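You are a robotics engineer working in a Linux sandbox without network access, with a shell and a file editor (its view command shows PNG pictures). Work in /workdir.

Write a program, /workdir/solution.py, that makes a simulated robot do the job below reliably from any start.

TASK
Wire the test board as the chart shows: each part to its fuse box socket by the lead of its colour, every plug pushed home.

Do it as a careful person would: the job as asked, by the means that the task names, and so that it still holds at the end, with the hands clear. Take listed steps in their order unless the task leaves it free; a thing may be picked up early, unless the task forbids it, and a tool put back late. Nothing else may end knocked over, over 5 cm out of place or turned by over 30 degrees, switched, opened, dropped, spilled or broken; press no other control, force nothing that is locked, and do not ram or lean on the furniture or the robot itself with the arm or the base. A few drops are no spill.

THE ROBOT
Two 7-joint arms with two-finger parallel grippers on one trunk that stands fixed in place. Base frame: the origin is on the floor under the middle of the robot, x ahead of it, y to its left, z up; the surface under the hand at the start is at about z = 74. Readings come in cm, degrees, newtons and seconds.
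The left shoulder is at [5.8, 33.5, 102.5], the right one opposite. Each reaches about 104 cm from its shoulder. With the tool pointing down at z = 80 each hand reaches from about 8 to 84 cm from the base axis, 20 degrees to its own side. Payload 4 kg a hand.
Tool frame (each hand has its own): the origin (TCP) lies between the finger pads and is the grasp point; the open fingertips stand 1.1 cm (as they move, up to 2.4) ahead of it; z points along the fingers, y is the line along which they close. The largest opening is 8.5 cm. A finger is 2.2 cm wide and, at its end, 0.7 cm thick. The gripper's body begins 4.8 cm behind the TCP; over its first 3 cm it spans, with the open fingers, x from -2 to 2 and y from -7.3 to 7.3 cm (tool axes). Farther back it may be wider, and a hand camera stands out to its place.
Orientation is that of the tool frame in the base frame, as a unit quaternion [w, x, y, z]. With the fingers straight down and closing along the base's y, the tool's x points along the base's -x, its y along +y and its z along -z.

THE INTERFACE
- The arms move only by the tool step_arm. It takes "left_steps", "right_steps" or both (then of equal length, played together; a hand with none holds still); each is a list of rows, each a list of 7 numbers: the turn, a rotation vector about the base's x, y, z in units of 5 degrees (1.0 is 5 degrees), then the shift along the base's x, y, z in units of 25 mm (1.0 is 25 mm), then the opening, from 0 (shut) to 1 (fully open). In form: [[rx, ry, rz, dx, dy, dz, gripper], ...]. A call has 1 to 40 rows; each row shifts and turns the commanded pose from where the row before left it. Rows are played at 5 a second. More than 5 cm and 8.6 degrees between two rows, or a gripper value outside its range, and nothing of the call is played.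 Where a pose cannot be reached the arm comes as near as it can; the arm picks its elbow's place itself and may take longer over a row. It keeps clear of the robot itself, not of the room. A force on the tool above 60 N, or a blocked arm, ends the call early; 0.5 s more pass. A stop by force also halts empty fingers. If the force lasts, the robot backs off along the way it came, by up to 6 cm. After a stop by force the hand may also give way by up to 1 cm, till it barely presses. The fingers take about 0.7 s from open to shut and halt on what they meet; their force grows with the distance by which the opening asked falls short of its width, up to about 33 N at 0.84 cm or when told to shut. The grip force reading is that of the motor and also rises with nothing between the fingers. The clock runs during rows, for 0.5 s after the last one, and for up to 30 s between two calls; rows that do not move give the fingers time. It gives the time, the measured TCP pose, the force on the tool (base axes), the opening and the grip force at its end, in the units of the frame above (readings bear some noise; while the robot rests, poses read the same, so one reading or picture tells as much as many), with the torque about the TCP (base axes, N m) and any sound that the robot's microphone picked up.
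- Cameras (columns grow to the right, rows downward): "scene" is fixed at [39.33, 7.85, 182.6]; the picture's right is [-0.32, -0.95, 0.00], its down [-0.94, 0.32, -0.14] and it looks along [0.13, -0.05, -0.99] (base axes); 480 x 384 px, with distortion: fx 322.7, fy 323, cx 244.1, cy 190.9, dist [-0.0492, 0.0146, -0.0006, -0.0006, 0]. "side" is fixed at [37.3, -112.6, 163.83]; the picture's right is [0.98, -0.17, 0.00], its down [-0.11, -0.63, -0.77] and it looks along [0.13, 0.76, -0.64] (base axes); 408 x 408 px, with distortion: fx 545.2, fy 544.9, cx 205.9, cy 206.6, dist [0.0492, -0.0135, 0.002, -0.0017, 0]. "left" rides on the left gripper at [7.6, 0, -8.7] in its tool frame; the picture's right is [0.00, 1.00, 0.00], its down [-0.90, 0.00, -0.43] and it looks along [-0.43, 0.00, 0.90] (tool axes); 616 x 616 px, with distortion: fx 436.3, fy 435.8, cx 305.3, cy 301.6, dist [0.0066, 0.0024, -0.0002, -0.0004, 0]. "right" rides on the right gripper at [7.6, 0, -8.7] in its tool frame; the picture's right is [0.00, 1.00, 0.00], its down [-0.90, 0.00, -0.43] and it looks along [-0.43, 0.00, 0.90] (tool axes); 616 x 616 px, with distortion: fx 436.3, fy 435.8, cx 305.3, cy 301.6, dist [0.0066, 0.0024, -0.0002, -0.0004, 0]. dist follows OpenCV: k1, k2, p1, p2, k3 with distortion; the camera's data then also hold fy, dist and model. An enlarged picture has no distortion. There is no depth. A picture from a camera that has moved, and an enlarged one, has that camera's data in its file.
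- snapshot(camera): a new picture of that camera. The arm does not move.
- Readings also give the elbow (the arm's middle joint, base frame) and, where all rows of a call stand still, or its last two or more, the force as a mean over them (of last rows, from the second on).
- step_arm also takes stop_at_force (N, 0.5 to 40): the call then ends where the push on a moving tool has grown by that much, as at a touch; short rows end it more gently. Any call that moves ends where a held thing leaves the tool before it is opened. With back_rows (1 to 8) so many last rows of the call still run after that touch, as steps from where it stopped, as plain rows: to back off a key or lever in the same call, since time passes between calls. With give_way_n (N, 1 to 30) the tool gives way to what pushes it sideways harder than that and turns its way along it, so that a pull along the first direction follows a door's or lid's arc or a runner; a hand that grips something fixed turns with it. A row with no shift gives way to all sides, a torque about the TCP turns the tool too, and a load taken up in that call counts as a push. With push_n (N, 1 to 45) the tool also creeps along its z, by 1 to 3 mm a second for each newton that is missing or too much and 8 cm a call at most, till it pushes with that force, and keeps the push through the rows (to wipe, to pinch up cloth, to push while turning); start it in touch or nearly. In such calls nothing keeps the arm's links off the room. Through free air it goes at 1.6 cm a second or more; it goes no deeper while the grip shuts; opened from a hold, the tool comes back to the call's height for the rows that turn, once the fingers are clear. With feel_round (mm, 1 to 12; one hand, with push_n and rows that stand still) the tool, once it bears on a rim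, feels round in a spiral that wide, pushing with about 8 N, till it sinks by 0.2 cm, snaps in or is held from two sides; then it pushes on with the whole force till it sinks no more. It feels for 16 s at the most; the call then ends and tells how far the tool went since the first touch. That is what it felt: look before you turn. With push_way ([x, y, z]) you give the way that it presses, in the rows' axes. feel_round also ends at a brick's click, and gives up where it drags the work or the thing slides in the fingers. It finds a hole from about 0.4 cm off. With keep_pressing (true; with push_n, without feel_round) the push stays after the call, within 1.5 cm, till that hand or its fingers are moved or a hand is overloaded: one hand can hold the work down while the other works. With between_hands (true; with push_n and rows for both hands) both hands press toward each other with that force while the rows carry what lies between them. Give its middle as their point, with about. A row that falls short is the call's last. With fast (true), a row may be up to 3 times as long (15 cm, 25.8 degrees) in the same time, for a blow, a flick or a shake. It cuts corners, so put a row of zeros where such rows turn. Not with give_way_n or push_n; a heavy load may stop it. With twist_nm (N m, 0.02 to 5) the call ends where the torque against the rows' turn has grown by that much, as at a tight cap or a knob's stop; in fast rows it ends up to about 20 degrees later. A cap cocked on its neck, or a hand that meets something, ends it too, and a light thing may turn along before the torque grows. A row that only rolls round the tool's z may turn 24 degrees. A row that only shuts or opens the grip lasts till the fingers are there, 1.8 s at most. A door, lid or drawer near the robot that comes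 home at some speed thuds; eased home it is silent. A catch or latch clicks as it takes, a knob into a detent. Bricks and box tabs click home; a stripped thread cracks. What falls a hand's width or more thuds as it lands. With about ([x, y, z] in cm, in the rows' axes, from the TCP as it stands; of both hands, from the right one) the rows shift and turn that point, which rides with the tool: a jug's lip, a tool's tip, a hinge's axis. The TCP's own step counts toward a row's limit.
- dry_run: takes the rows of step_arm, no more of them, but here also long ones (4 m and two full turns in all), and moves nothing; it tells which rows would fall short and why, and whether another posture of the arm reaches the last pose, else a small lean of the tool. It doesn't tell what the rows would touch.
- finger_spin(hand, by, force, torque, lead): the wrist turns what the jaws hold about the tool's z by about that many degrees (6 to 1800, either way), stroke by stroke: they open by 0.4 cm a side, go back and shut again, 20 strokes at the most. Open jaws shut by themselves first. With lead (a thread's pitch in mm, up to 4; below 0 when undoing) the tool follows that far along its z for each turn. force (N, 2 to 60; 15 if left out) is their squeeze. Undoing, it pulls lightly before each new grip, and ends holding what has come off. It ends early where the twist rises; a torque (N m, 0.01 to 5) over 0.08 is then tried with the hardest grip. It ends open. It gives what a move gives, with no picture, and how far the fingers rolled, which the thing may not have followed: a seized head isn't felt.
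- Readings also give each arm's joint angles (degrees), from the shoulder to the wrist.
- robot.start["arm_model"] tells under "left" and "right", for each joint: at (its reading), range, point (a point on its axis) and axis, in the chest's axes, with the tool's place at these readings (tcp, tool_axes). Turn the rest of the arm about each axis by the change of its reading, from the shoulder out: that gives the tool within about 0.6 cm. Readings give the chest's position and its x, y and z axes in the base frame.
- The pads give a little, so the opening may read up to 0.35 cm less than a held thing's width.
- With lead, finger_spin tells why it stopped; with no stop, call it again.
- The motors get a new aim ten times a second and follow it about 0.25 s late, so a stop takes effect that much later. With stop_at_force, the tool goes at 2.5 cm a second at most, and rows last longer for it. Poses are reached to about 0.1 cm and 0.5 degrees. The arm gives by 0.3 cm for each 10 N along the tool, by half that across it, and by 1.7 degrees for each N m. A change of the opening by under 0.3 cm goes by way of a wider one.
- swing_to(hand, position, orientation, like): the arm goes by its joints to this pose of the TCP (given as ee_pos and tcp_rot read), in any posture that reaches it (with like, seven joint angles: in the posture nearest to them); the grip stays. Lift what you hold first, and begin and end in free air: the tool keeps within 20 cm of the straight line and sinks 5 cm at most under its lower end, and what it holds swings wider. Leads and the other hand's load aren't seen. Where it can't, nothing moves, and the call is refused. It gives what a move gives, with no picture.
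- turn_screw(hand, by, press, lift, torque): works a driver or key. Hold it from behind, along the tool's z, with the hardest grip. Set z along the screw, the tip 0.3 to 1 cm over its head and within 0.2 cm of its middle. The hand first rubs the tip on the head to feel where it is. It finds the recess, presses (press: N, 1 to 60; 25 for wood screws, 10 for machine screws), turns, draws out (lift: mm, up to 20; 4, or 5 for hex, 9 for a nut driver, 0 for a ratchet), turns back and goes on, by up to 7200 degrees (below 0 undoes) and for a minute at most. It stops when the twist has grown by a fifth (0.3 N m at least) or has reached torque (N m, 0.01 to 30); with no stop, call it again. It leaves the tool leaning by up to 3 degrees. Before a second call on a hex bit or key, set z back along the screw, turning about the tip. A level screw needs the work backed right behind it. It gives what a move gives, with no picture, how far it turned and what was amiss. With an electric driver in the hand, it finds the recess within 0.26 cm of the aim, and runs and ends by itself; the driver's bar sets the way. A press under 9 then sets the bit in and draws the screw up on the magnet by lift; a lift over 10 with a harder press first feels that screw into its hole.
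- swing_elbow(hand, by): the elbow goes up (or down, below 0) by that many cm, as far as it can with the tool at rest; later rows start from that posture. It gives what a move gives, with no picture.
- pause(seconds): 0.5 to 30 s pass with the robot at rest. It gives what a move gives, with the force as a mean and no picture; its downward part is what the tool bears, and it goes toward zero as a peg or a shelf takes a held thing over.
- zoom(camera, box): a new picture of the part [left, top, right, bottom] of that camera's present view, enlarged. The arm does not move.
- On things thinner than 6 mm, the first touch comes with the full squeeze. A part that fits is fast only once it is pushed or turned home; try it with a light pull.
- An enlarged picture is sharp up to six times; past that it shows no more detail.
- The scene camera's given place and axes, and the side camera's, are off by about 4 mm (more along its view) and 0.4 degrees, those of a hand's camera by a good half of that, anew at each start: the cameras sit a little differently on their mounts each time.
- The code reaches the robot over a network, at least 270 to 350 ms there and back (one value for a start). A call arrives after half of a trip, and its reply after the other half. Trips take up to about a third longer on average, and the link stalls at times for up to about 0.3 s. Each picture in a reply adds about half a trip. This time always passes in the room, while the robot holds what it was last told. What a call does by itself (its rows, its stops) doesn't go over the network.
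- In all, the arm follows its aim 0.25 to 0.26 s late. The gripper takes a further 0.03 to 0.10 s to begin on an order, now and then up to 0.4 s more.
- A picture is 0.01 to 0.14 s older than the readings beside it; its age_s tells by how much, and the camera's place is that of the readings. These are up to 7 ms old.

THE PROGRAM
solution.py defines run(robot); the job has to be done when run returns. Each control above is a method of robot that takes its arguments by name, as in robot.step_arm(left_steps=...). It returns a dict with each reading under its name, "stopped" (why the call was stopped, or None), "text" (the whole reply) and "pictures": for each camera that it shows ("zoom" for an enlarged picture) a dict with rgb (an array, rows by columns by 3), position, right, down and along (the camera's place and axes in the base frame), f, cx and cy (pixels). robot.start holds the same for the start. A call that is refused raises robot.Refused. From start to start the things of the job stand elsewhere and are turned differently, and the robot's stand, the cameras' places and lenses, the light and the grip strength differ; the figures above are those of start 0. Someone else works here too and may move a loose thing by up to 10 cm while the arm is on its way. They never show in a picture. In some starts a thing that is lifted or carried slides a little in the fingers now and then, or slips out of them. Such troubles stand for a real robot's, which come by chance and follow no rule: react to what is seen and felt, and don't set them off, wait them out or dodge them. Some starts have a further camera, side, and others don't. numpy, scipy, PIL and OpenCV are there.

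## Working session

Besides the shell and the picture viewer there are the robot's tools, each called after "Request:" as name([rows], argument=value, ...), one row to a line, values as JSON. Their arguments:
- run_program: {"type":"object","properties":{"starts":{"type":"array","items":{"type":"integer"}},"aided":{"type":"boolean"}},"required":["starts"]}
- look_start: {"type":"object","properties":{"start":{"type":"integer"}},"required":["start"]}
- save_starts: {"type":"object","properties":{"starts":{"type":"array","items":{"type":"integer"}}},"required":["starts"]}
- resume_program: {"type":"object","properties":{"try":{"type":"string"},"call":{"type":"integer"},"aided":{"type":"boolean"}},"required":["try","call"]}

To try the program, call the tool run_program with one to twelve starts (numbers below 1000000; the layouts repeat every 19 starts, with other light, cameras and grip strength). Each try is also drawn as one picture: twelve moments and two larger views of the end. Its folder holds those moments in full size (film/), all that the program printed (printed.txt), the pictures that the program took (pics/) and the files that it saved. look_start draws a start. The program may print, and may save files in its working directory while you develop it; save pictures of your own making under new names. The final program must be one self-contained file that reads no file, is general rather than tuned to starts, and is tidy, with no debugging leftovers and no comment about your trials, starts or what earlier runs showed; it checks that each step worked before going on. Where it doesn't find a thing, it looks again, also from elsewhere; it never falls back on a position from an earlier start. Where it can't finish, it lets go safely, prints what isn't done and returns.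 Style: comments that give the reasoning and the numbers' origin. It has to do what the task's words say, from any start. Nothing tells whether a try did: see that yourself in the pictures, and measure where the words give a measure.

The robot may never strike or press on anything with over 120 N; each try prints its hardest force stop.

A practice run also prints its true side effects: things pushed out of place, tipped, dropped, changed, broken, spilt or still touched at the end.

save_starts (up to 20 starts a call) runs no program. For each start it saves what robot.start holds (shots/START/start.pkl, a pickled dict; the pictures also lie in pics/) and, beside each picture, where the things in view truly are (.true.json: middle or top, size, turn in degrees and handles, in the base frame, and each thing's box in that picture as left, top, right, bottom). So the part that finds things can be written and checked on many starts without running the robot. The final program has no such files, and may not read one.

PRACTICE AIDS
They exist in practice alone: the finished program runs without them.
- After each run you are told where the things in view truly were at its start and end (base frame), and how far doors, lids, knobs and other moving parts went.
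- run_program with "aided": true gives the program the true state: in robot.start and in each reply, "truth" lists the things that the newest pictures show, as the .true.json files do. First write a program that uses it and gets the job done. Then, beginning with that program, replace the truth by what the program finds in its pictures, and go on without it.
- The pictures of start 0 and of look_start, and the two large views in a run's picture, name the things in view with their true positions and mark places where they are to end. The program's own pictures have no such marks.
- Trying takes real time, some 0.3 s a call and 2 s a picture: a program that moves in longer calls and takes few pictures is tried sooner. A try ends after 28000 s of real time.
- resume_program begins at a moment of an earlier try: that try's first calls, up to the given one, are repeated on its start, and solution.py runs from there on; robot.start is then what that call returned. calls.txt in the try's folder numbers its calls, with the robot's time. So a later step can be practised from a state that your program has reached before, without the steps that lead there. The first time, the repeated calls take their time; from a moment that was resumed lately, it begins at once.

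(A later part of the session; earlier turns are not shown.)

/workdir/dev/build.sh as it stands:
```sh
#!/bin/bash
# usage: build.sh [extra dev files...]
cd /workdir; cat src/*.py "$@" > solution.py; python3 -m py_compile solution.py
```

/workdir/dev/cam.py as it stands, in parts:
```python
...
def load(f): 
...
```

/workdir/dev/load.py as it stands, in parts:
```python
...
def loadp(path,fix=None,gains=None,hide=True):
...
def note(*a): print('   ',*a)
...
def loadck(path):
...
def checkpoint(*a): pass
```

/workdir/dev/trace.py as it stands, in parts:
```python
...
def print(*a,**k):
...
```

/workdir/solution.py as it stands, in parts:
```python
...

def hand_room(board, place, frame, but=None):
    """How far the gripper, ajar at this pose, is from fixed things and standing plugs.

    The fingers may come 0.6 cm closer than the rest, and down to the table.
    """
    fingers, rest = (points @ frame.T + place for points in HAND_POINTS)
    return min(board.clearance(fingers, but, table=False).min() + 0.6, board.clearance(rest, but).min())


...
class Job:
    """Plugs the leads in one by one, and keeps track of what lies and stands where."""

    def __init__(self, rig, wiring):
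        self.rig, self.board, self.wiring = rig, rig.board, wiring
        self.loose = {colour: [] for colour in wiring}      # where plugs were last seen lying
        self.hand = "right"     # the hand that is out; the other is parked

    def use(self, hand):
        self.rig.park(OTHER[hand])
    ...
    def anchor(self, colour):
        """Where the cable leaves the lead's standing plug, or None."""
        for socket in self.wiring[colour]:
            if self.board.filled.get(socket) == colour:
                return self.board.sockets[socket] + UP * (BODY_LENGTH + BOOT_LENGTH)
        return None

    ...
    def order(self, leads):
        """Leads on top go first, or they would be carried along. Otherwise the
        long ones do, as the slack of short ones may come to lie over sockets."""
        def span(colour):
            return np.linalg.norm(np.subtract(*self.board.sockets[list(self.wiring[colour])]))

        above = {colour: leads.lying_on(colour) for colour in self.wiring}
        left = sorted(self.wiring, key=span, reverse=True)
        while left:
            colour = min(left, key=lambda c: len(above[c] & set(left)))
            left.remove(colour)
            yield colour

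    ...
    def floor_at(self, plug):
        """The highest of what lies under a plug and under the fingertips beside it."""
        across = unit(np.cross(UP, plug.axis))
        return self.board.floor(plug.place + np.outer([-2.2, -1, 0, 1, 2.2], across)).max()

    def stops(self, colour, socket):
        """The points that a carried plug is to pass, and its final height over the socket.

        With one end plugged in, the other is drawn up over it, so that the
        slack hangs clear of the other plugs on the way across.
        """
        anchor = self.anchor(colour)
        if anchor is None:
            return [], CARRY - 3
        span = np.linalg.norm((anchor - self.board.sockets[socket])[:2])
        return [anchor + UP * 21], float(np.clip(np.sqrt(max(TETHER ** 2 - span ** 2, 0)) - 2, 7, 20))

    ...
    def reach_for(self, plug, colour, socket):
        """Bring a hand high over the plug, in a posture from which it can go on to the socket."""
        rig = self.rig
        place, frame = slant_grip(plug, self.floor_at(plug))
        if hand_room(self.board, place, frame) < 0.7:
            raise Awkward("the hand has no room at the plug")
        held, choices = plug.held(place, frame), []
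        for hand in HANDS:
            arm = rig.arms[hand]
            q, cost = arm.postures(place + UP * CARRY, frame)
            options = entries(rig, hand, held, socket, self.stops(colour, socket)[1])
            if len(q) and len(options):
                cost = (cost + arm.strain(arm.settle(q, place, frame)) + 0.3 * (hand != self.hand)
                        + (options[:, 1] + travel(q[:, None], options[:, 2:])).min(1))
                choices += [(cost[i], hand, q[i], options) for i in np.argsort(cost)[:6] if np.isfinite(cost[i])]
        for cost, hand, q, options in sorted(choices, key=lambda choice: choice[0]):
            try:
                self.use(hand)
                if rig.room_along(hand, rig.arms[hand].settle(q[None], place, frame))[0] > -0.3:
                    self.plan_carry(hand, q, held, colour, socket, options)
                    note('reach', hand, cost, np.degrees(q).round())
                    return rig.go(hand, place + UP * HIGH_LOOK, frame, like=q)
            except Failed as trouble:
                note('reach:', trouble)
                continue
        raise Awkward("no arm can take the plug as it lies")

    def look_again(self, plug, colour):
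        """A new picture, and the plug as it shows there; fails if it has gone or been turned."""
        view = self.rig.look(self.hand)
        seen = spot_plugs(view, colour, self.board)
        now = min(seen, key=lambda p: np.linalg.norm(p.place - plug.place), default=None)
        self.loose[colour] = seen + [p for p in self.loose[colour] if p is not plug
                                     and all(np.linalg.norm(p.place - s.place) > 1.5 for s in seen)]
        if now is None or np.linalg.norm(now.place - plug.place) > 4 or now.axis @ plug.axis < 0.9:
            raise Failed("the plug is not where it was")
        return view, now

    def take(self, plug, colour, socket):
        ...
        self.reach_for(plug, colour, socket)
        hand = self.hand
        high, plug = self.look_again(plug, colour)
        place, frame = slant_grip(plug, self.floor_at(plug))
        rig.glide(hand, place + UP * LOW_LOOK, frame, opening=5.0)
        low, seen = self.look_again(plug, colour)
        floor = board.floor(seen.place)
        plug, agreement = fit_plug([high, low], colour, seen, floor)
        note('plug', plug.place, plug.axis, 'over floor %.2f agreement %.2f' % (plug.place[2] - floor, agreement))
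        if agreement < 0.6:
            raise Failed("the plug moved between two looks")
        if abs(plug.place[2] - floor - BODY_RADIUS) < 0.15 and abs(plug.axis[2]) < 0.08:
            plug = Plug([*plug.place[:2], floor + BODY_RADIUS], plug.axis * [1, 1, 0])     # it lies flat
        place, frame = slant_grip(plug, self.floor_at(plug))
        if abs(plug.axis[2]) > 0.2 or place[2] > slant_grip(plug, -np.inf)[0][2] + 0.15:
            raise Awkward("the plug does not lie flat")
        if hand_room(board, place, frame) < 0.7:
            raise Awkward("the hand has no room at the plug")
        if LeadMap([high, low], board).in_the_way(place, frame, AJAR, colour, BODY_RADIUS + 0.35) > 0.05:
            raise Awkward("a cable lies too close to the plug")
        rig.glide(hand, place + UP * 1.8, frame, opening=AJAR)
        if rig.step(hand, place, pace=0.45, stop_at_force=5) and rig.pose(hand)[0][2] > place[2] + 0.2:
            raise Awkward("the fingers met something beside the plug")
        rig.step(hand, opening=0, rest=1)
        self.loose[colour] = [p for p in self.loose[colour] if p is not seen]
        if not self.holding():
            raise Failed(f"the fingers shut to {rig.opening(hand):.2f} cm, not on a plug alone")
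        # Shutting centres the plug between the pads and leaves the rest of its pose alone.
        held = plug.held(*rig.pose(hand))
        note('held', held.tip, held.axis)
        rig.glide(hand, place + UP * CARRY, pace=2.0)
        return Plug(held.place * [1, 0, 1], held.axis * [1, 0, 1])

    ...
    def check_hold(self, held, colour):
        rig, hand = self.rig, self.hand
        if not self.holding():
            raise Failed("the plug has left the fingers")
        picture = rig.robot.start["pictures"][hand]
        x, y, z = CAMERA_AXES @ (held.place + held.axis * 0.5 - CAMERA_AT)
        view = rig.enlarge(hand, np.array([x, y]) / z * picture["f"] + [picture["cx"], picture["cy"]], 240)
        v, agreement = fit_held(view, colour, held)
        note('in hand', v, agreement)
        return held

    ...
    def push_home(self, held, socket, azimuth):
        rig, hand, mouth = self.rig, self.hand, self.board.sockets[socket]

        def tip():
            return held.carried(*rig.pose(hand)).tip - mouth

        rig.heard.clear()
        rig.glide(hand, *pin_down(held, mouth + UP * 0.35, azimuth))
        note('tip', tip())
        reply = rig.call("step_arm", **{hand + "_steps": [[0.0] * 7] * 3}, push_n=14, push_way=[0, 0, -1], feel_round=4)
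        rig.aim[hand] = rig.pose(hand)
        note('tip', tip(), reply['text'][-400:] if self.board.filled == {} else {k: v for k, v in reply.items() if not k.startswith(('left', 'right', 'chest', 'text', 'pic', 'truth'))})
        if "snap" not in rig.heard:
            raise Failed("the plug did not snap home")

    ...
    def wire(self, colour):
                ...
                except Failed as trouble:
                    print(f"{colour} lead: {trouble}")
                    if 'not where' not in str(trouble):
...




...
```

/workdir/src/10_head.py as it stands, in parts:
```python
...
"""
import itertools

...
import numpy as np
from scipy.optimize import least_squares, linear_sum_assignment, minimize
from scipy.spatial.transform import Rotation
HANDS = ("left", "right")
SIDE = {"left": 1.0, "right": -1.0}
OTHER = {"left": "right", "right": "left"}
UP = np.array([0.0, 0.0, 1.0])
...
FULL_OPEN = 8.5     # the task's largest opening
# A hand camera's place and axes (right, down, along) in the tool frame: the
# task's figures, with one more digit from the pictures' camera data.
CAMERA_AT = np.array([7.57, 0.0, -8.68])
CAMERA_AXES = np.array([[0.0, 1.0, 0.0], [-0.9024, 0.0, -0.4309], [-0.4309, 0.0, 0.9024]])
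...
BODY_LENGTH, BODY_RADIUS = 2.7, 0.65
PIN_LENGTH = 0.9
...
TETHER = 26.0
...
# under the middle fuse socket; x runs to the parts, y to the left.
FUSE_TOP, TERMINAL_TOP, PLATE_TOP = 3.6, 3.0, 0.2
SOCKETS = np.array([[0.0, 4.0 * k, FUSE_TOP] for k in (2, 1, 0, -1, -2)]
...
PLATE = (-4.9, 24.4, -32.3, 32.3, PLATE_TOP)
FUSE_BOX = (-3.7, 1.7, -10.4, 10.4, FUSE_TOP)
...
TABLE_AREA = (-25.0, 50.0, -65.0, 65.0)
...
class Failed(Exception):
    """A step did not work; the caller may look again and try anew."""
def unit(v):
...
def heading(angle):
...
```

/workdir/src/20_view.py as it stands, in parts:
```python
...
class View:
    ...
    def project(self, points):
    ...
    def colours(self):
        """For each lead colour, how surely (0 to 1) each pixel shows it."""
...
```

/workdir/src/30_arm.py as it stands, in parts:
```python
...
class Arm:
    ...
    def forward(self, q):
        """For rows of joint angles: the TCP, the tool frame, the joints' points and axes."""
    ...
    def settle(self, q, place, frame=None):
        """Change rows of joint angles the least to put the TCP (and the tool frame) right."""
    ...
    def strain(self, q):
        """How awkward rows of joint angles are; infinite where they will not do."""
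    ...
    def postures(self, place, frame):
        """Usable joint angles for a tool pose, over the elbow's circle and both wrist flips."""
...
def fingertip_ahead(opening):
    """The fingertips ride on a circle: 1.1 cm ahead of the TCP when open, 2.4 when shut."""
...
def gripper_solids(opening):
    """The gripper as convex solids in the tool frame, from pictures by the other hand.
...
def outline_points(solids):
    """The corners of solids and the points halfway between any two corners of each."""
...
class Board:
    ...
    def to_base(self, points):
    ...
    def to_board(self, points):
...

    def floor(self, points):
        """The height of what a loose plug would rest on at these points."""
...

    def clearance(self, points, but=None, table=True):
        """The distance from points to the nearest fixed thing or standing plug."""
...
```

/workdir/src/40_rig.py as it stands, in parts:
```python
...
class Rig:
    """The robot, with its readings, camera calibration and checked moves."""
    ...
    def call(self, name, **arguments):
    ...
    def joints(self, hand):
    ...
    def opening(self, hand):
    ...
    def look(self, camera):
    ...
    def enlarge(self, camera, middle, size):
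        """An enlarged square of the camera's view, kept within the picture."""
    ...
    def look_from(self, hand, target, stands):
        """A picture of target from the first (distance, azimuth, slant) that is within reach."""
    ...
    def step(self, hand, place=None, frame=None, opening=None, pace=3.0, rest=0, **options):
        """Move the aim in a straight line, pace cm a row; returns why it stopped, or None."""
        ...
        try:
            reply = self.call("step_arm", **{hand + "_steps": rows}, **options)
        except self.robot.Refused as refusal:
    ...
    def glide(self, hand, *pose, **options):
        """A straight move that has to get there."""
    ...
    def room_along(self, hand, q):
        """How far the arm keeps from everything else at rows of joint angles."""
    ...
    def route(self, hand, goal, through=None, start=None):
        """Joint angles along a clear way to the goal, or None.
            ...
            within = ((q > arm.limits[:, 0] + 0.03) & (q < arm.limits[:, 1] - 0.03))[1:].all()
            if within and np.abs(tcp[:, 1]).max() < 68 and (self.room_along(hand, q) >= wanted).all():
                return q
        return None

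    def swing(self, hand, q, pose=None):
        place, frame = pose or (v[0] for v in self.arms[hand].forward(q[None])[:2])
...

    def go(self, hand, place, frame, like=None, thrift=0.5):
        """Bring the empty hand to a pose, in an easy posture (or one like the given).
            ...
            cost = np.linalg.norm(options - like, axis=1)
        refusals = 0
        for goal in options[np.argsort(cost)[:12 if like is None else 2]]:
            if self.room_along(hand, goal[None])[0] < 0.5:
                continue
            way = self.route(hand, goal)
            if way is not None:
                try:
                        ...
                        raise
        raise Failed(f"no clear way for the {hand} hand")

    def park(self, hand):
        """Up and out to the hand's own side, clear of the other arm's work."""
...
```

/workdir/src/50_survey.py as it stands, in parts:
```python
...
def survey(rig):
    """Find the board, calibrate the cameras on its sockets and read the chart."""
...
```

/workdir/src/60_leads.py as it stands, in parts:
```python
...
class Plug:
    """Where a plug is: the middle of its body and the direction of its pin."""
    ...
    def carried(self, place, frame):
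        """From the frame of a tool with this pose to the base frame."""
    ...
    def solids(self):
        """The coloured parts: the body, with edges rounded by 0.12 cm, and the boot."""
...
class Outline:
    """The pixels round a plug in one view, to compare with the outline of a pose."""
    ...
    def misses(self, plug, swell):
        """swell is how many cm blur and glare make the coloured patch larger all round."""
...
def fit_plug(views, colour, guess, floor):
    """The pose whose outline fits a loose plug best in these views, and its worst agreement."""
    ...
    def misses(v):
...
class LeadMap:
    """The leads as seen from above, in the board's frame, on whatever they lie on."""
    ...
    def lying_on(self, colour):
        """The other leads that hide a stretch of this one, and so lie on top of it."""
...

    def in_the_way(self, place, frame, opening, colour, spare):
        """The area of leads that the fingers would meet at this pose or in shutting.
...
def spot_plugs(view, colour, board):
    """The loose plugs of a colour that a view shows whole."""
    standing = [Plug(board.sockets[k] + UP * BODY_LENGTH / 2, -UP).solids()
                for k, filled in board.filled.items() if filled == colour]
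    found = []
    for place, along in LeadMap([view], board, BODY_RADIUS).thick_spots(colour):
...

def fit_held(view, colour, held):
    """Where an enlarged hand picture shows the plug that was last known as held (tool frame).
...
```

View /workdir/v/m.png

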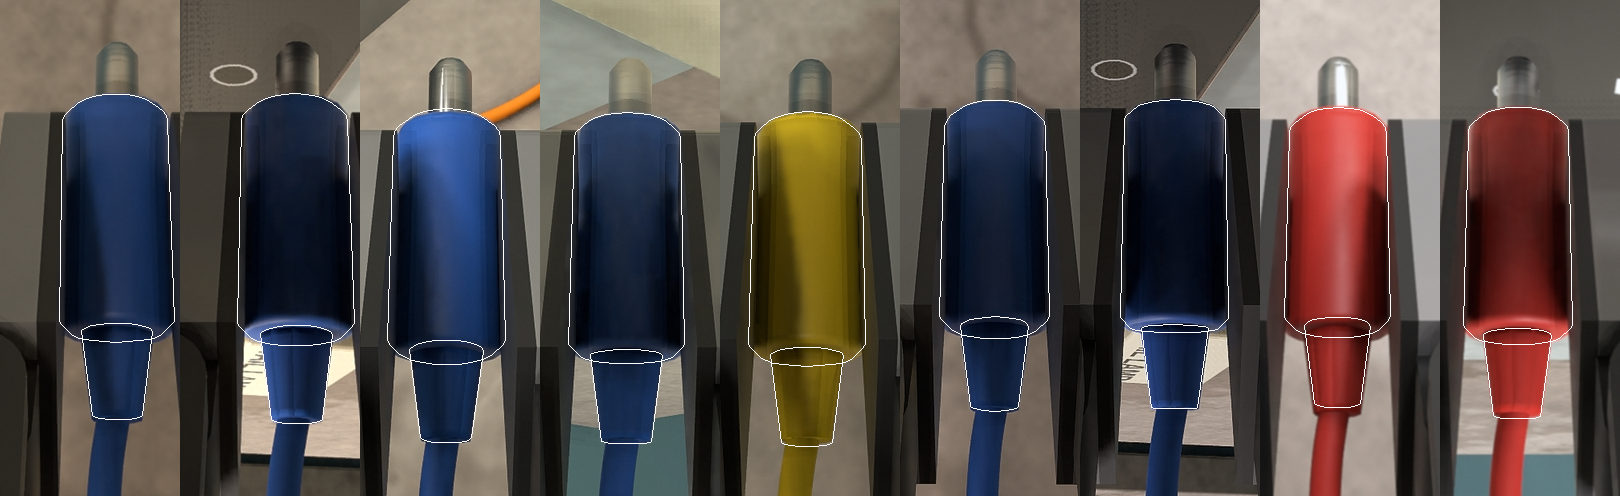

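```bash
cd /workdir && cp -r src src_v1 && python3 - <<'EOF'
import re
p='src/40_rig.py'; s=open(p).read()
a=s.index('    def swing(self, hand, q, pose=None):'); b=s.index('    def go(self, hand')
s=s[:a]+'''    def swing(self, hand, q, place, frame):
        """Swing to a pose in the posture q; returns False if the robot refuses."""
        x, y, z, w = Rotation.from_matrix(frame).as_quat()
        try:
            reply = self.call("swing_to", hand=hand, position=place.tolist(),
                              orientation=[w, x, y, z], like=np.degrees(q).tolist())
        except self.robot.Refused:
            return False
        self.aim[hand] = self.pose(hand) if reply["stopped"] else (place, frame)
        if reply["stopped"]:
            raise Failed(f"a swing was stopped: {reply['stopped']}")
        return True

    def follow(self, hand, way, pose, slack=2.0):
        """Swing along a route in the fewest legs that keep the TCP within slack of it."""
        arm, last = self.arms[hand], len(way) - 1
        tcp, tool = arm.forward(way)[:2]
        here, longest = 0, last
        while here < last:
            for there in range(min(last, here + longest), here, -1):
                share = np.linspace(0, 1, there - here + 1)[:, None]
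                leg = arm.forward(way[here] + share * (way[there] - way[here]))[0]
                chord = tcp[here] + share * (tcp[there] - tcp[here])
                # swing_to itself allows 20 cm off the chord and 5 cm under its lower end.
                if (np.linalg.norm(leg - tcp[here:there + 1], axis=1).max() < slack
                        and np.linalg.norm(leg - chord, axis=1).max() < 16
                        and leg[:, 2].min() > chord[:, 2].min() - 3.5):
                    break
            goal = pose if there == last else (tcp[there], tool[there])
            if not self.swing(hand, way[there], *goal):
                note('refused', here, there, np.degrees(way[here]).round(), np.degrees(way[there]).round(), goal[0])
                if there - here > 4:
                    longest = (there - here) // 2
                    continue
                self.glide(hand, *goal)     # so short a leg is as good as straight
            here, longest = there, last

'''+s[b:]
s=s.replace('''            if within and np.abs(tcp[:, 1]).max() < 68 and (self.room_along(hand, q) >= wanted).all():
''','''            smooth = np.abs(np.diff(q, axis=0)).max() < 0.3
            if within and smooth and np.abs(tcp[:, 1]).max() < 68 and (self.room_along(hand, q) >= wanted).all():
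''')
a=s.index('        refusals = 0\n'); b=s.index('        raise Failed(f"no clear way for')
s=s[:a]+'''        for goal in options[np.argsort(cost)[:12 if like is None else 2]]:
            way = self.route(hand, goal) if self.room_along(hand, goal[None])[0] > 0.5 else None
            if way is not None:
                return self.follow(hand, way, (place, frame))
'''+s[b:]
open(p,'w').write(s)

p='src/10_head.py'; s=open(p).read()
s=s.replace('3.6, 3.0, 0.2','3.6, 3.0, 0.4')
open(p,'w').write(s)

p='src/30_arm.py'; s=open(p).read()
s=s.replace('''    def floor(self, points):''','''    def seated(self, socket, rise=0.0):
        """A plug that is home in a socket, or short of that by rise."""
        return Plug(self.sockets[socket] + UP * (BODY_LENGTH / 2 + rise), -UP)

    def floor(self, points):''')
open(p,'w').write(s)

p='src/60_leads.py'; s=open(p).read()
s=s.replace('''    standing = [Plug(board.sockets[k] + UP * BODY_LENGTH / 2, -UP).solids()
                for k, filled in board.filled.items() if filled == colour]
''','''    standing = [board.seated(k).solids() for k, filled in board.filled.items() if filled == colour]
''')
s=s.replace('''    def in_the_way(self''','''    def room(self, colour, points):
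        """How far these points of the board's frame lie from the other leads."""
        others = np.any([mask for name, mask in self.masks.items() if name != colour], axis=0)
        distance = cv2.distanceTransform((~others).astype(np.uint8), cv2.DIST_L2, 5) * self.CELL
        return distance[np.searchsorted(self.XS[:-1], points[..., 0]), np.searchsorted(self.YS[:-1], points[..., 1])]

    def in_the_way(self''')
a=s.index('def fit_held(')
s=s[:a]+'''def slide_in_hand(view, colour, held):
    """How far an enlarged hand picture shows a held plug (tool frame) to have slid along itself.

    Also returns how well the picture then agrees with a plug's outline.
    """
    def pose(slide):
        return Plug(held.place + slide * held.axis, held.axis).carried(*view.tool)

    # The pads mirror the plug, so only the lane between them counts.
    lane = np.array([[x, y, z] for x, z in ((6, 9), (-7, -3)) for y in (-0.5, 0.5)])
    view.hidden[:] = 255
    cv2.fillConvexPoly(view.hidden, cv2.convexHull(
        view.project(lane @ view.tool[1].T + view.tool[0]).round().astype(np.int32)), 0)
    outline = Outline(view, colour, pose(0.0), margin=1.5)
    slide = min(np.arange(-1.5, 1.51, 0.05), key=lambda s: (outline.misses(pose(s), 0.0) ** 2).sum())
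    return slide, outline.agreement(pose(slide))


def rise_in_socket(view, colour, board, socket):
    """How far a view shows a standing plug to be short of home, and how well it shows the plug."""
    outline = Outline(view, colour, board.seated(socket, PIN_LENGTH / 2), margin=0.8)
    rise = min(np.arange(-0.3, PIN_LENGTH + 0.3, 0.05),
               key=lambda r: (outline.misses(board.seated(socket, r), 0.0) ** 2).sum())
    return rise, outline.agreement(board.seated(socket, rise))


'''
open(p,'w').write(s)
EOF
cat > src/70_grips.py <<'EOF'
# ---------------------------------------------------------------- grips

# The fingers lean this far from the vertical on a lying plug. Any more and the
# gripper's back meets the table; any less and the camera meets the board once
# the plug is stood up.
LEAN = np.radians(55)
AJAR = 2.6          # the opening round a plug: 0.65 cm to spare on each side
PAD_WIDTH = 2.2
ROOM = 0.7          # the least that the hand keeps from fixed things and standing plugs
HAND_POINTS = [outline_points(solids) for solids in gripper_solids(AJAR)]


def slant_grip(plug, floor):
    """The tool pose that takes a plug slantwise from its cable side."""
    over = unit(UP - plug.axis * plug.axis[2])
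    x, z = plug.axis * np.cos(LEAN) + over * np.sin(LEAN), plug.axis * np.sin(LEAN) - over * np.cos(LEAN)
    # The fingertips' one corner all but touches the table, and their other
    # stays 0.3 cm behind the body's face, and so off the socket's top.
    corner = (plug.place + plug.axis * (BODY_LENGTH / 2 - 0.3 - PAD_WIDTH * np.cos(LEAN))
              - over * (BODY_RADIUS - 0.1))
    corner[2] = max(corner[2], floor + 0.1)
    return corner + x * PAD_WIDTH / 2 - z * fingertip_ahead(2 * BODY_RADIUS), np.c_[x, np.cross(z, x), z]


def upright_grip(plug, tips, sense):
    """The tool pose that pinches a plug from above, with the fingertips at the height tips.

    The camera is on the pin's side for sense 1, and on the cable's for -1.
    """
    x = sense * unit(plug.axis * [1, 1, 0])
    return np.r_[plug.place[:2], tips + fingertip_ahead(2 * BODY_RADIUS)], np.c_[x, np.cross(-UP, x), -UP]


def tool_pose(held, plug, across):
    """The tool pose that makes a held plug into this one, the fingers closing along across."""
    def axes(axis, side):
        return np.c_[axis, side, np.cross(axis, side)]

    frame = axes(plug.axis, across) @ axes(held.axis, [0.0, 1.0, 0.0]).T
    return plug.place - frame @ held.place, frame


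def pose_to_lay(held, plug):
    """The tool pose that lays a held plug down as this one, with the hand above it."""
    return min((tool_pose(held, plug, s * np.cross(UP, plug.axis)) for s in (1, -1)),
               key=lambda pose: pose[1][2, 2])


def hand_room(board, place, frame, but=None):
    """How far the gripper, ajar at this pose, is from fixed things and standing plugs.

    The fingers may come 0.6 cm closer than the rest, and down to the table.
    """
    fingers, rest = (points @ frame.T + place for points in HAND_POINTS)
    return min(board.clearance(fingers, but, table=False).min() + 0.6, board.clearance(rest, but).min())


def entries(board, held, socket):
    """The tool poses, each with its cost, that have a held plug home in a socket."""
    poses = []
    for azimuth in board.yaw + np.radians(np.arange(-90, 91, 15)):
        place, frame = tool_pose(held, board.seated(socket), np.cross(UP, heading(azimuth)))
        room = hand_room(board, place, frame, socket)
        # Standing plugs carry arches of cable, which the hand had better leave alone too.
        body = HAND_POINTS[1] @ frame.T + place
        crowding = sum(max(0.0, 5 - np.linalg.norm(body - board.sockets[k] - UP * 6, axis=1).min())
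                       for k in board.filled if k != socket)
        if room > ROOM:
            poses.append((place, frame, 0.3 * crowding + 4 * max(0.0, 0.9 - room)))
    return poses


def postures_over(arm, poses, height):
    """An arm's postures at a height over any of these poses: rows of (which, cost, joint angles)."""
    rows = [np.empty((0, 9))]
    for which, (place, frame, extra) in enumerate(poses):
        q, cost = arm.postures(place + UP * height, frame)
        if len(q):
            cost = cost + extra + arm.strain(arm.settle(q, place, frame))
            rows.append(np.c_[np.full(len(q), which), cost, q][np.isfinite(cost)])
    return np.vstack(rows)


def travel(start, goals):
    """What it costs to go between postures; the wrist's joints count most, as they wave the plug."""
    return np.linalg.norm((goals - start) * [0.4, 0.4, 0.4, 0.4, 0.6, 0.6, 0.5], axis=-1) ** 1.5


EOF
cat > src/80_job.py <<'EOF'
# ---------------------------------------------------------------- the job

HIGH_LOOK, LOW_LOOK = 15.0, 6.0     # over a grip; the two views together tell a plug's height
CARRY = 14.0        # the lift at which the hand clears standing plugs and their cables
STRIPS = (36, 11, -11, -36)     # an overview shows 25 cm to either side of these

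# Where a held plug is to go: poses(held) gives the tool poses to choose from,
# reached from height above by way of the points in through.
Errand = collections.namedtuple("Errand", "poses height through")


class Awkward(Failed):
    """A plug cannot be taken in this way where and how it lies."""


class Job:
    """Plugs the leads in one by one, and keeps track of what lies and stands where."""

    def __init__(self, rig, wiring):
        self.rig, self.board, self.wiring = rig, rig.board, wiring
        self.hand = "right"     # the hand that is out; the other is parked
        self.held = None        # the plug in that hand, in the tool frame
        self.taken = None       # that plug as it lay
        self.strips = {}        # the newest overview of each strip
        self.loose = {colour: [] for colour in wiring}      # plugs seen since their lead was touched
        self.side = {colour: 0.0 for colour in wiring}      # where along the board each lead lay

    def use(self, hand):
        self.rig.park(OTHER[hand])
        self.hand = hand

    def empty(self, colour):
        return [socket for socket in self.wiring[colour] if socket not in self.board.filled]

    def anchor(self, colour):
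        """Where the cable leaves the lead's standing plug, or None."""
        return next((self.board.seated(socket).tail for socket in self.wiring[colour]
                     if socket in self.board.filled), None)

    # -- finding

    def overview(self, y):
        """A new picture from above of a strip of the table in front of the parts."""
        target = self.board.to_base([-12, y, 0.0])
        if target[1] * SIDE[self.hand] < -14:
            self.use(OTHER[self.hand])
        outward = 30 * np.sign(target[1] - 33 * SIDE[self.hand])
        self.strips[y] = self.rig.look_from(self.hand, target, [(38, 0, 5), (36, 0, -5), (34, 0, 20),
                                                                (34, outward, 10), (34, 2 * outward, 25)])
        return self.strips[y]

    def add_plugs(self, view, colour):
        known = self.loose[colour]
        known += [plug for plug in spot_plugs(view, colour, self.board)
                  if all(np.linalg.norm(plug.place - other.place) > 1.5 for other in known)]
        if known:
            self.side[colour] = np.mean([self.board.to_board(plug.place)[1] for plug in known])

    def scan(self, colours):
        """Look over the whole table for the loose plugs of these colours."""
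        views = [self.overview(y * SIDE[hand]) for hand in [self.hand] for y in STRIPS]
        for colour in colours:
            self.loose[colour] = []
            for view in views:
                self.add_plugs(view, colour)

    def find(self, colour):
        """A lead's loose plugs; looks for them, beginning where the lead was, if none is known.

        The one nearer to the fuse box comes first: carrying it there only draws
        the rest of the lead along itself, and leaves the other plug out in the open.
        """
        if not self.loose[colour]:
            for y in sorted(STRIPS, key=lambda y: abs(y - self.side[colour])):
                if len(self.loose[colour]) < len(self.empty(colour)):
                    self.add_plugs(self.overview(y), colour)
        fuse = self.board.sockets[self.wiring[colour][0]]
        return sorted(self.loose[colour], key=lambda plug: np.linalg.norm(plug.place - fuse))

    def order(self):
        """Leads on top go first, or they would be carried along. Otherwise the
        long ones do, as the slack of short ones may come to lie over sockets."""
        def span(colour):
            return np.linalg.norm(np.subtract(*self.board.sockets[list(self.wiring[colour])]))

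        leads = LeadMap(self.strips.values(), self.board)
        above = {colour: leads.lying_on(colour) for colour in self.wiring}
        left = sorted(self.wiring, key=span, reverse=True)
        while left:
            colour = min(left, key=lambda c: len(above[c] & set(left)))
            left.remove(colour)
            yield colour

    # -- where a plug can go

    def floor_at(self, plug):
        """The highest of what lies under a plug and under the fingertips beside it."""
        across = unit(np.cross(UP, plug.axis))
        return self.board.floor(plug.place + np.outer([-2.2, -1, 0, 1, 2.2], across)).max()

    def to_socket(self, colour, socket):
        """With one end plugged in, the other is drawn up over it, so that the
        slack hangs clear of the other plugs on the way across."""
        def poses(held):
            return entries(self.board, held, socket)

        anchor = self.anchor(colour)
        if anchor is None:
            return Errand(poses, 9.0, [])
        span = np.linalg.norm((anchor - self.board.sockets[socket])[:2])
        return Errand(poses, np.clip(np.sqrt(max(TETHER ** 2 - span ** 2, 0)) - 2, 7, 20), [anchor + UP * 21])

    def to_table(self, colour, pivot, through):
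        """To a free place on the table, with the cable running straight back to the pivot."""
        board = self.board
        angles, radii = (v.reshape(-1, 1) for v in np.meshgrid(np.radians(np.arange(0, 360, 6)), [20, 22, 24]))
        axes = np.c_[np.cos(angles), np.sin(angles), 0 * angles]
        places = board.to_board(pivot) * [1, 1, 0] + radii * axes + UP * BODY_RADIUS
        room = LeadMap(self.strips.values(), board).room(
            colour, places[:, None] + np.array([-2, 0, 2])[:, None] * axes[:, None]).min(1)
        spots = []
        for place, axis, free in zip(places, axes, room):
            plug = Plug(board.to_base(place), board.frame @ axis)
            if TABLE_AREA[0] + 4 < place[0] < PLATE[0] - 4 and abs(place[1]) < 48:
                # The fingers need 2.5 cm on each side, and a plug that is let go may roll.
                cost = 2 * max(0.0, 4 - free) + max(0.0, 3 - hand_room(board, *slant_grip(plug, 0.0), floor=False))
                spots.append((cost + 2 * max(0.0, -plug.axis[0] - 0.5), plug))
        spots = sorted(spots, key=lambda spot: spot[0])[:12]
        return Errand(lambda held: [(*pose_to_lay(held, plug), cost) for cost, plug in spots], CARRY - 3, through)

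    def aside(self, colour, plug, place):
        """To the table, for a plug that lay like this and is now at that place."""
        anchor = self.anchor(colour)
        if anchor is None:
            return self.to_table(colour, plug.place - 22 * plug.axis, [])
        return self.to_table(colour, anchor, [anchor + UP * 21] * (self.board.to_board(place)[0] > PLATE[0]))

    def plan(self, hand, start, errand, poses, goals):
        """The way from a posture to over one of the poses, and that pose."""
        for row in goals[np.argsort(goals[:, 1] + travel(start, goals[:, 2:]))[:15]]:
            way = self.rig.route(hand, row[2:], errand.through, start)
            if way is not None:
                return way, poses[int(row[0])][:2]
        raise Failed("there is no clear way for the plug")

    def carry(self, errand):
        """Bring the held plug high over its goal; returns the tool's pose at the goal."""
        rig, hand, poses = self.rig, self.hand, errand.poses(self.held)
        way, (place, frame) = self.plan(hand, rig.joints(hand), errand, poses,
                                        postures_over(rig.arms[hand], poses, errand.height))
        rig.follow(hand, way, (place + UP * errand.height, frame))
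        return place, frame

    # -- taking a plug

    def reach_for(self, plug, grips, errand):
        """Bring a hand high over one of a plug's grips, in a posture from which it
        can go on with the errand; returns which grip that is."""
        rig, choices = self.rig, []
        for which, (place, frame, extra) in enumerate(grips):
            poses = errand.poses(plug.held(place, frame))
            for hand, arm in rig.arms.items():
                starts = postures_over(arm, [(place, frame, extra)], CARRY)
                goals = postures_over(arm, poses, errand.height) if len(starts) else []
                if len(goals):
                    cost = (starts[:, 1] + 0.3 * (hand != self.hand)
                            + (goals[:, 1] + travel(starts[:, None, 2:], goals[:, 2:])).min(1))
                    choices += [(cost[i], hand, which, starts[i, 2:], poses, goals) for i in np.argsort(cost)[:5]]
        for cost, hand, which, q, poses, goals in sorted(choices, key=lambda choice: choice[0])[:16]:
            place, frame, _ = grips[which]
            self.use(hand)
            try:
                if rig.room_along(hand, rig.arms[hand].settle(q[None], place, frame))[0] > -0.5:
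                    self.plan(hand, q, errand, poses, goals)
                    note('reach', hand, round(cost, 2), np.degrees(q).round())
                    rig.go(hand, place + UP * HIGH_LOOK, frame, like=q)
                    return which
            except Failed as trouble:
                note('reach:', trouble)
                continue
        raise Awkward("no arm has room to take the plug")

    def look_again(self, plug, colour):
        """A new picture, and the plug as it shows there; fails if it has gone or been turned."""
        view = self.rig.look(self.hand)
        for now in spot_plugs(view, colour, self.board):
            if np.linalg.norm(now.place - plug.place) < 4 and now.axis @ plug.axis > 0.9:
                return view, now
        raise Failed("the plug is no longer where it was seen")

    def close_in(self, plug, colour, grip):
        """Two looks on the way down to grip(plug); returns the plug and the leads round it."""
        high, plug = self.look_again(plug, colour)
        place, frame = grip(plug)
        self.rig.glide(self.hand, place + UP * LOW_LOOK, frame, opening=5.0)
        low, plug = self.look_again(plug, colour)
        floor = self.board.floor(plug.place)
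        plug, agreement = fit_plug([high, low], colour, plug, floor)
        note('plug', plug.place, plug.axis, 'over floor %.2f agreement %.2f' % (plug.place[2] - floor, agreement), truth_of(self, colour, plug))
        if agreement < 0.6:
            raise Failed("the plug moved between two looks")
        if abs(plug.place[2] - floor - BODY_RADIUS) < 0.15 and abs(plug.axis[2]) < 0.08:
            plug = Plug([*plug.place[:2], floor + BODY_RADIUS], plug.axis * [1, 1, 0])     # it lies flat
        return plug, LeadMap([high, low], self.board)

    def holding(self):
        return abs(self.rig.opening(self.hand) - 2 * BODY_RADIUS) < 0.15

    def shut_on(self, plug, colour, place, frame, way=-UP):
        """Bring the fingers round a plug along this way, and shut them on it."""
        rig, hand = self.rig, self.hand
        rig.glide(hand, place - 1.8 * way, frame, opening=AJAR)
        if rig.step(hand, place, pace=0.45, stop_at_force=5) and (place - rig.pose(hand)[0]) @ way > 0.2:
            raise Awkward("the fingers met something beside the plug")
        rig.step(hand, opening=0, rest=1)
        if not self.holding():
            raise Failed(f"the fingers shut to {rig.opening(hand):.2f} cm, not on a plug alone")
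        # Shutting centres the plug between the pads and leaves the rest of its pose alone.
        held = plug.held(*rig.pose(hand))
        self.held, self.taken = Plug(held.place * [1, 0, 1], held.axis * [1, 0, 1]), plug

    def take(self, plug, colour, errand):
        """Lift a lying plug in the slantwise grip, which can stand it in a socket."""
        def grip(plug):
            place, frame = slant_grip(plug, self.floor_at(plug))
            if hand_room(self.board, place, frame) < ROOM:
                raise Awkward("the hand has no room at the plug")
            return place, frame

        self.reach_for(plug, [(*grip(plug), 0.0)], errand)
        plug, leads = self.close_in(plug, colour, grip)
        place, frame = grip(plug)
        if abs(plug.axis[2]) > 0.2 or place[2] > slant_grip(plug, 0.0)[0][2] + 0.15:
            raise Awkward("the plug does not lie flat")
        if leads.in_the_way(place, frame, AJAR, colour, BODY_RADIUS + 0.35) > 0.05:
            raise Awkward("a cable lies too close to the plug")
        self.shut_on(plug, colour, place, frame)
        self.rig.glide(self.hand, place + UP * CARRY, pace=2.0)

    def shift(self, plug, colour):
        """Pinch a plug from above, which needs less room, and lay it in a free place."""
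        def grip(plug, sense):
            # The tips stay over any cable beside the plug, yet under the plug's widest part.
            return upright_grip(plug, max(self.floor_at(plug) + 0.1, plug.place[2] - 0.25), sense)

        errand = self.aside(colour, plug, plug.place)
        senses = [sense for sense in (1, -1) if hand_room(self.board, *grip(plug, sense)) > ROOM - 0.4]
        sense = senses[self.reach_for(plug, [(*grip(plug, sense), 0.0) for sense in senses], errand)]
        plug, _ = self.close_in(plug, colour, lambda plug: grip(plug, sense))
        place, frame = grip(plug, sense)
        self.shut_on(plug, colour, place, frame)
        self.rig.glide(self.hand, place + UP * CARRY, pace=2.0)
        self.lay_down(errand)

    def unplug(self, colour, socket):
        """Pull a standing plug and lay it on the table; a loose other end is drawn out after it."""
        rig, board = self.rig, self.board
        plug, level = board.seated(socket), Plug(UP * BODY_RADIUS, heading(0))
        grips = entries(board, level.held(*slant_grip(level, 0.0)), socket)
        del board.filled[socket]
        anchor = self.anchor(colour)
        board.filled[socket] = colour
        if anchor is None:
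            front = board.to_base([-15, 0, 0])
            errand = self.to_table(colour, front, [plug.tail + UP * 23, front + UP * 29])
        else:
            errand = self.to_table(colour, anchor, [anchor + UP * 21])
        place, frame, _ = grips[self.reach_for(plug, grips, errand)]
        rig.glide(self.hand, place - 7 * frame[:, 2], opening=AJAR)
        self.shut_on(plug, colour, place, frame, way=frame[:, 2])
        self.taken = Plug(board.to_base([-15, 22, 0]), board.frame[:, 1])
        rig.glide(self.hand, place + UP * 2, pace=0.5)
        del board.filled[socket]
        rig.glide(self.hand, place + UP * 7, pace=2.0)
        self.lay_down(errand)

    # -- putting a plug down

    def let_go(self, way):
        """Open just enough to free the plug, and draw the fingers back this way."""
        rig, hand = self.rig, self.hand
        rig.step(hand, opening=AJAR, rest=1)
        self.held = None
        rig.step(hand, rig.aim[hand][0] + way, pace=1.5)
        self.rise()

    def rise(self):
        rig, hand = self.rig, self.hand
        place = rig.aim[hand][0]
        rig.step(hand, place + UP * max(0.0, self.board.origin[2] + 18 - place[2]))
        rig.step(hand, opening=FULL_OPEN)

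    def lay_down(self, errand):
        place, frame = self.carry(errand)
        self.rig.glide(self.hand, place + UP * 1.5, frame, pace=2.0)
        self.rig.step(self.hand, place + UP * 0.05, pace=0.45, stop_at_force=4)
        self.let_go(UP * 3)

    def check_hold(self, colour):
        """See that the plug is still between the pads, and take up a slide along itself."""
        rig, hand, held = self.rig, self.hand, self.held
        if not self.holding():
            raise Failed("the plug has left the fingers")
        picture = rig.robot.start["pictures"][hand]
        x, y, z = CAMERA_AXES @ (held.place + held.axis * 0.5 - CAMERA_AT)
        view = rig.enlarge(hand, np.array([x, y]) / z * picture["f"] + [picture["cx"], picture["cy"]], 240)
        slide, agreement = slide_in_hand(view, colour, held)
        note('in hand %.2f %.2f' % (slide, agreement), truth_of(self, colour))

    def push_home(self, colour, socket, place, frame):
        """Push the held plug, which stands over its socket, home to the tool pose given."""
        rig, hand = self.rig, self.hand
        rig.glide(hand, place + UP * (PIN_LENGTH + 1.5), frame, pace=2.0)
        self.check_hold(colour)
        rig.glide(hand, place + UP * (PIN_LENGTH + 0.35))
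        rig.heard.clear()
        rig.call("step_arm", **{hand + "_steps": [[0.0] * 7] * 3}, push_n=14, push_way=[0, 0, -1], feel_round=4)
        rig.aim[hand] = rig.pose(hand)
        note('tip', rig.pose(hand)[0] - place)
        if "snap" not in rig.heard:
            rig.step(hand, place + UP * 7, pace=1.5)
            raise Failed("the plug did not snap home")
        self.board.filled[socket] = colour
        self.let_go(-7 * frame[:, 2])

    # -- one lead, and all of them

    def advance(self, colour):
        """Plug in one end of a lead or, if none lies well for that, lay one better."""
        socket = self.empty(colour)[0]
        errand = self.to_socket(colour, socket)
        for plug in self.find(colour):
            try:
                self.take(plug, colour, errand)
            except Awkward as trouble:
                print(f"{colour} lead: {trouble}")
                self.rise()
                continue
            self.check_hold(colour)
            return self.push_home(colour, socket, *self.carry(errand))
        self.scan([colour])
        for plug in self.find(colour):
            try:
                return self.shift(plug, colour)
            except Awkward as trouble:
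                print(f"{colour} lead: {trouble}")
                self.rise()
        if self.anchor(colour) is None:
            raise Awkward("neither plug can be taken")
        self.unplug(colour, next(k for k in self.wiring[colour] if k != socket))

    def recover(self, colour):
        """After a failed step: lay down what is still held, and get the hand clear."""
        rig, hand = self.rig, self.hand
        if self.held is not None and self.holding():
            place = rig.pose(hand)[0]
            rig.step(hand, place + UP * max(0.0, self.board.origin[2] + 13 - place[2]))
            try:
                return self.lay_down(self.aside(colour, self.taken, place))
            except Failed as trouble:
                print(f"{colour} lead: {trouble}")
        self.let_go(UP * 3)

    def wire(self, colour):
        for _ in range(10):
            if not self.empty(colour):
                return
            checkpoint(self, colour)
            try:
                self.advance(colour)
            except Failed as trouble:
                print(f"{colour} lead: {trouble}")
                self.recover(colour)
                if isinstance(trouble, Awkward):
                    return
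            finally:
                self.loose[colour] = []


EOF
python3 - <<'EOF'
p='/workdir/src/70_grips.py'; s=open(p).read()
s=s.replace('''def hand_room(board, place, frame, but=None):''','''def hand_room(board, place, frame, but=None, floor=True):''')
s=s.replace('''board.clearance(rest, but).min())''','''board.clearance(rest, but, floor).min())''')
open(p,'w').write(s)
p='/workdir/src/10_head.py'; s=open(p).read()
s=s.replace('import itertools','import collections\nimport itertools').replace(', minimize','')
open(p,'w').write(s)
EOF
grep -n minimize src/*.py
cat >> dev/trace.py <<'EOF'
def truth_of(job,colour,plug=None):
    rig=job.rig; tr=rig.state.get('truth')
    if not tr: return ''
    tr=tr['things'] if isinstance(tr,dict) else tr
    ts=[t for t in tr if t['name']==colour+' bullet plug']
    if not ts: return 'no truth'
    pose=rig.pose(job.hand); mine=plug or job.held.carried(*pose)
    t=min(ts,key=lambda t:np.linalg.norm(t['centre']-mine.place)); d=t['centre']-mine.place-0.07*mine.axis
    if plug is None:
        y=pose[1][:,1]; d=np.array([d@mine.axis,d@y,d@np.cross(mine.axis,y)])
    return f"TRUE-mine {d} tilt {t.get('tilt')} mine {np.degrees(np.arccos(abs(mine.axis[2]))):.0f}"
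EOF
cat > dev/e6.py <<'EOF'
def run(robot):
    rig=Rig(robot)
    job=Job(rig,survey(rig))
    try:
        job.scan(job.wiring); order=list(job.order()); print(order)
        for colour in order:
            job.wire(colour)
            try: rig.look_from(job.hand,rig.board.to_base([3,0,3]),[(36,0,25),(36,-20*SIDE[job.hand],30)])
            except Failed: pass
        checkpoint(job,'end')
        for h in HANDS: rig.park(h)
    except Failed as e: print('END',e)
    print(rig.board.filled)
EOF
cat > v/t1.py <<'EOF'
exec(open('dev/load.py').read())
job0,what=loadck('runs/010_start1/ck060.pkl'); rig=job0.rig
job=Job(rig,job0.wiring)
for y,p in zip(STRIPS,(34,36,38,40)):
    pass
import glob
fs=sorted(glob.glob('runs/010_start1/p0*.pkl')); vs=[loadp(f,rig.fix,rig.gains) for f in fs]
ov=[v for v,f in zip(vs,fs) if 32<int(f[-7:-4])<=40]; print(len(ov)); job.strips=dict(zip(STRIPS,ov))
plug=Plug([37.45,10.3,74.7],[-.53,.85,0])
t0=time.time(); e=job.aside('blue',plug,plug.place); print(time.time()-t0)
pose=upright_grip(plug,74.4,1)
for p in e.poses(plug.held(*pose)): print(p[0],p[1][:,0],p[2])
job.hand='left'
t0=time.time(); print(job.reach_for(plug,[(*upright_grip(plug,74.4,s),0.) for s in (1,-1)],e)); print(time.time()-t0)
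level=Plug(UP * BODY_RADIUS, heading(0)); grips = entries(job.board, level.held(*slant_grip(level, 0.0)), 1); print(len(grips))
front = job.board.to_base([-15, 0, 0]); plug=job.board.seated(1)
e = job.to_table('blue', front, [plug.tail + UP * 23, front + UP * 29])
t0=time.time(); print(job.reach_for(plug,grips,e)); print(time.time()-t0)
EOF
python3 v/t1.py
```

```text
3Traceback (most recent call last):
  File "/workdir/v/t1.py", line 10, in <module>
    t0=time.time(); e=job.aside('blue',plug,plug.place); print(time.time()-t0)
                      ~~~~~~~~~^^^^^^^^^^^^^^^^^^^^^^^^
  File "/workdir/src/80_job.py", line 136, in aside
    return self.to_table(colour, anchor, [anchor + UP * 21] * (self.board.to_board(place)[0] > PLATE[0]))
                                         ~~~~~~~~~~~~~~~~~~~^~~~~~~~~~~~~~~~~~~~~~~~~~~~~~~~~~~~~~~~~~~~
TypeError: can't multiply sequence by non-int of type 'numpy.bool'
```

```bash
cd /workdir && python3 - <<'EOF'
p='/workdir/src/80_job.py'; s=open(p).read()
s=s.replace('''        return self.to_table(colour, anchor, [anchor + UP * 21] * (self.board.to_board(place)[0] > PLATE[0]))
''','''        over_board = self.board.to_board(place)[0] > FUSE_BOX[0]
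        return self.to_table(colour, anchor, [anchor + UP * 21] if over_board else [])
''')
open(p,'w').write(s)
EOF
python3 v/t1.py
```

```text
3
0.3891439437866211
[42.8  23.44 76.77] [-0.59  0.81  0.  ] 1.7132553383584836
[42.19 20.37 76.77] [-0.67  0.74  0.  ] 2.10681598038854
[40.85 21.85 76.77] [-0.67  0.74  0.  ] 2.4240174422505034
[42.04 17.4  76.77] [-0.74  0.67  0.  ] 3.2080526647096352
[43.97 21.82 76.77] [-0.59  0.81  0.  ] 5.128515156642151
[40.56 18.74 76.77] [-0.74  0.67  0.  ] 5.15510537792251
[44.9  24.8  76.77] [-0.5   0.87  0.  ] 5.172326853980513
[ 37.5  -10.09  76.77] [-0.81 -0.59  0.  ] 5.249764378885842
[43.52 18.88 76.77] [-0.67  0.74  0.  ] 5.609316678799488
[40.74 -7.74 76.77] [-0.81 -0.59  0.  ] 5.933285605363735
[39.12 -8.91 76.77] [-0.81 -0.59  0.  ] 6.12684937631276
[ 39.09 -12.04  76.77] [-0.74 -0.67  0.  ] 6.314094709108058
    reach left 1.83 [-12.  55. -89. 108.  57.  79. -34.]
   swing left [52.52 10.12 92.05] [ -41.   59.  -81.  118. -100.  -24.   12.]
   swing left [49.17 10.16 91.99] [-48.  62. -72. 126. -65.  -0.   2.]
   swing left [45.82 10.2  91.93] [-48.  65. -65. 118. -30.  24.  -8.]
   swing left [42.47 10.24 91.86] [-39.  58. -69. 105.   5.  47. -19.]
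   swing left [39.68 10.27 91.81] [-26.  55. -80. 101.  33.  65. -27.]
   swing left [37.45 10.3  91.77] [-12.  54. -90. 107.  55.  80. -34.]
1
0.568225622177124
13
    reach left 1.68 [  3.  32. -14.  95. 144. -41.  86.]
   swing left [59.99 -0.56 97.27] [  1.  34. -24.  96. 134. -27.  69.]
   swing left [56.47  5.68 95.52] [  3.  31. -15.  94. 145. -43.  84.]
1
2.7244157791137695
```

```bash
cd /workdir && dev/build.sh dev/trace.py dev/e6.py
```

```text
(no output)
```

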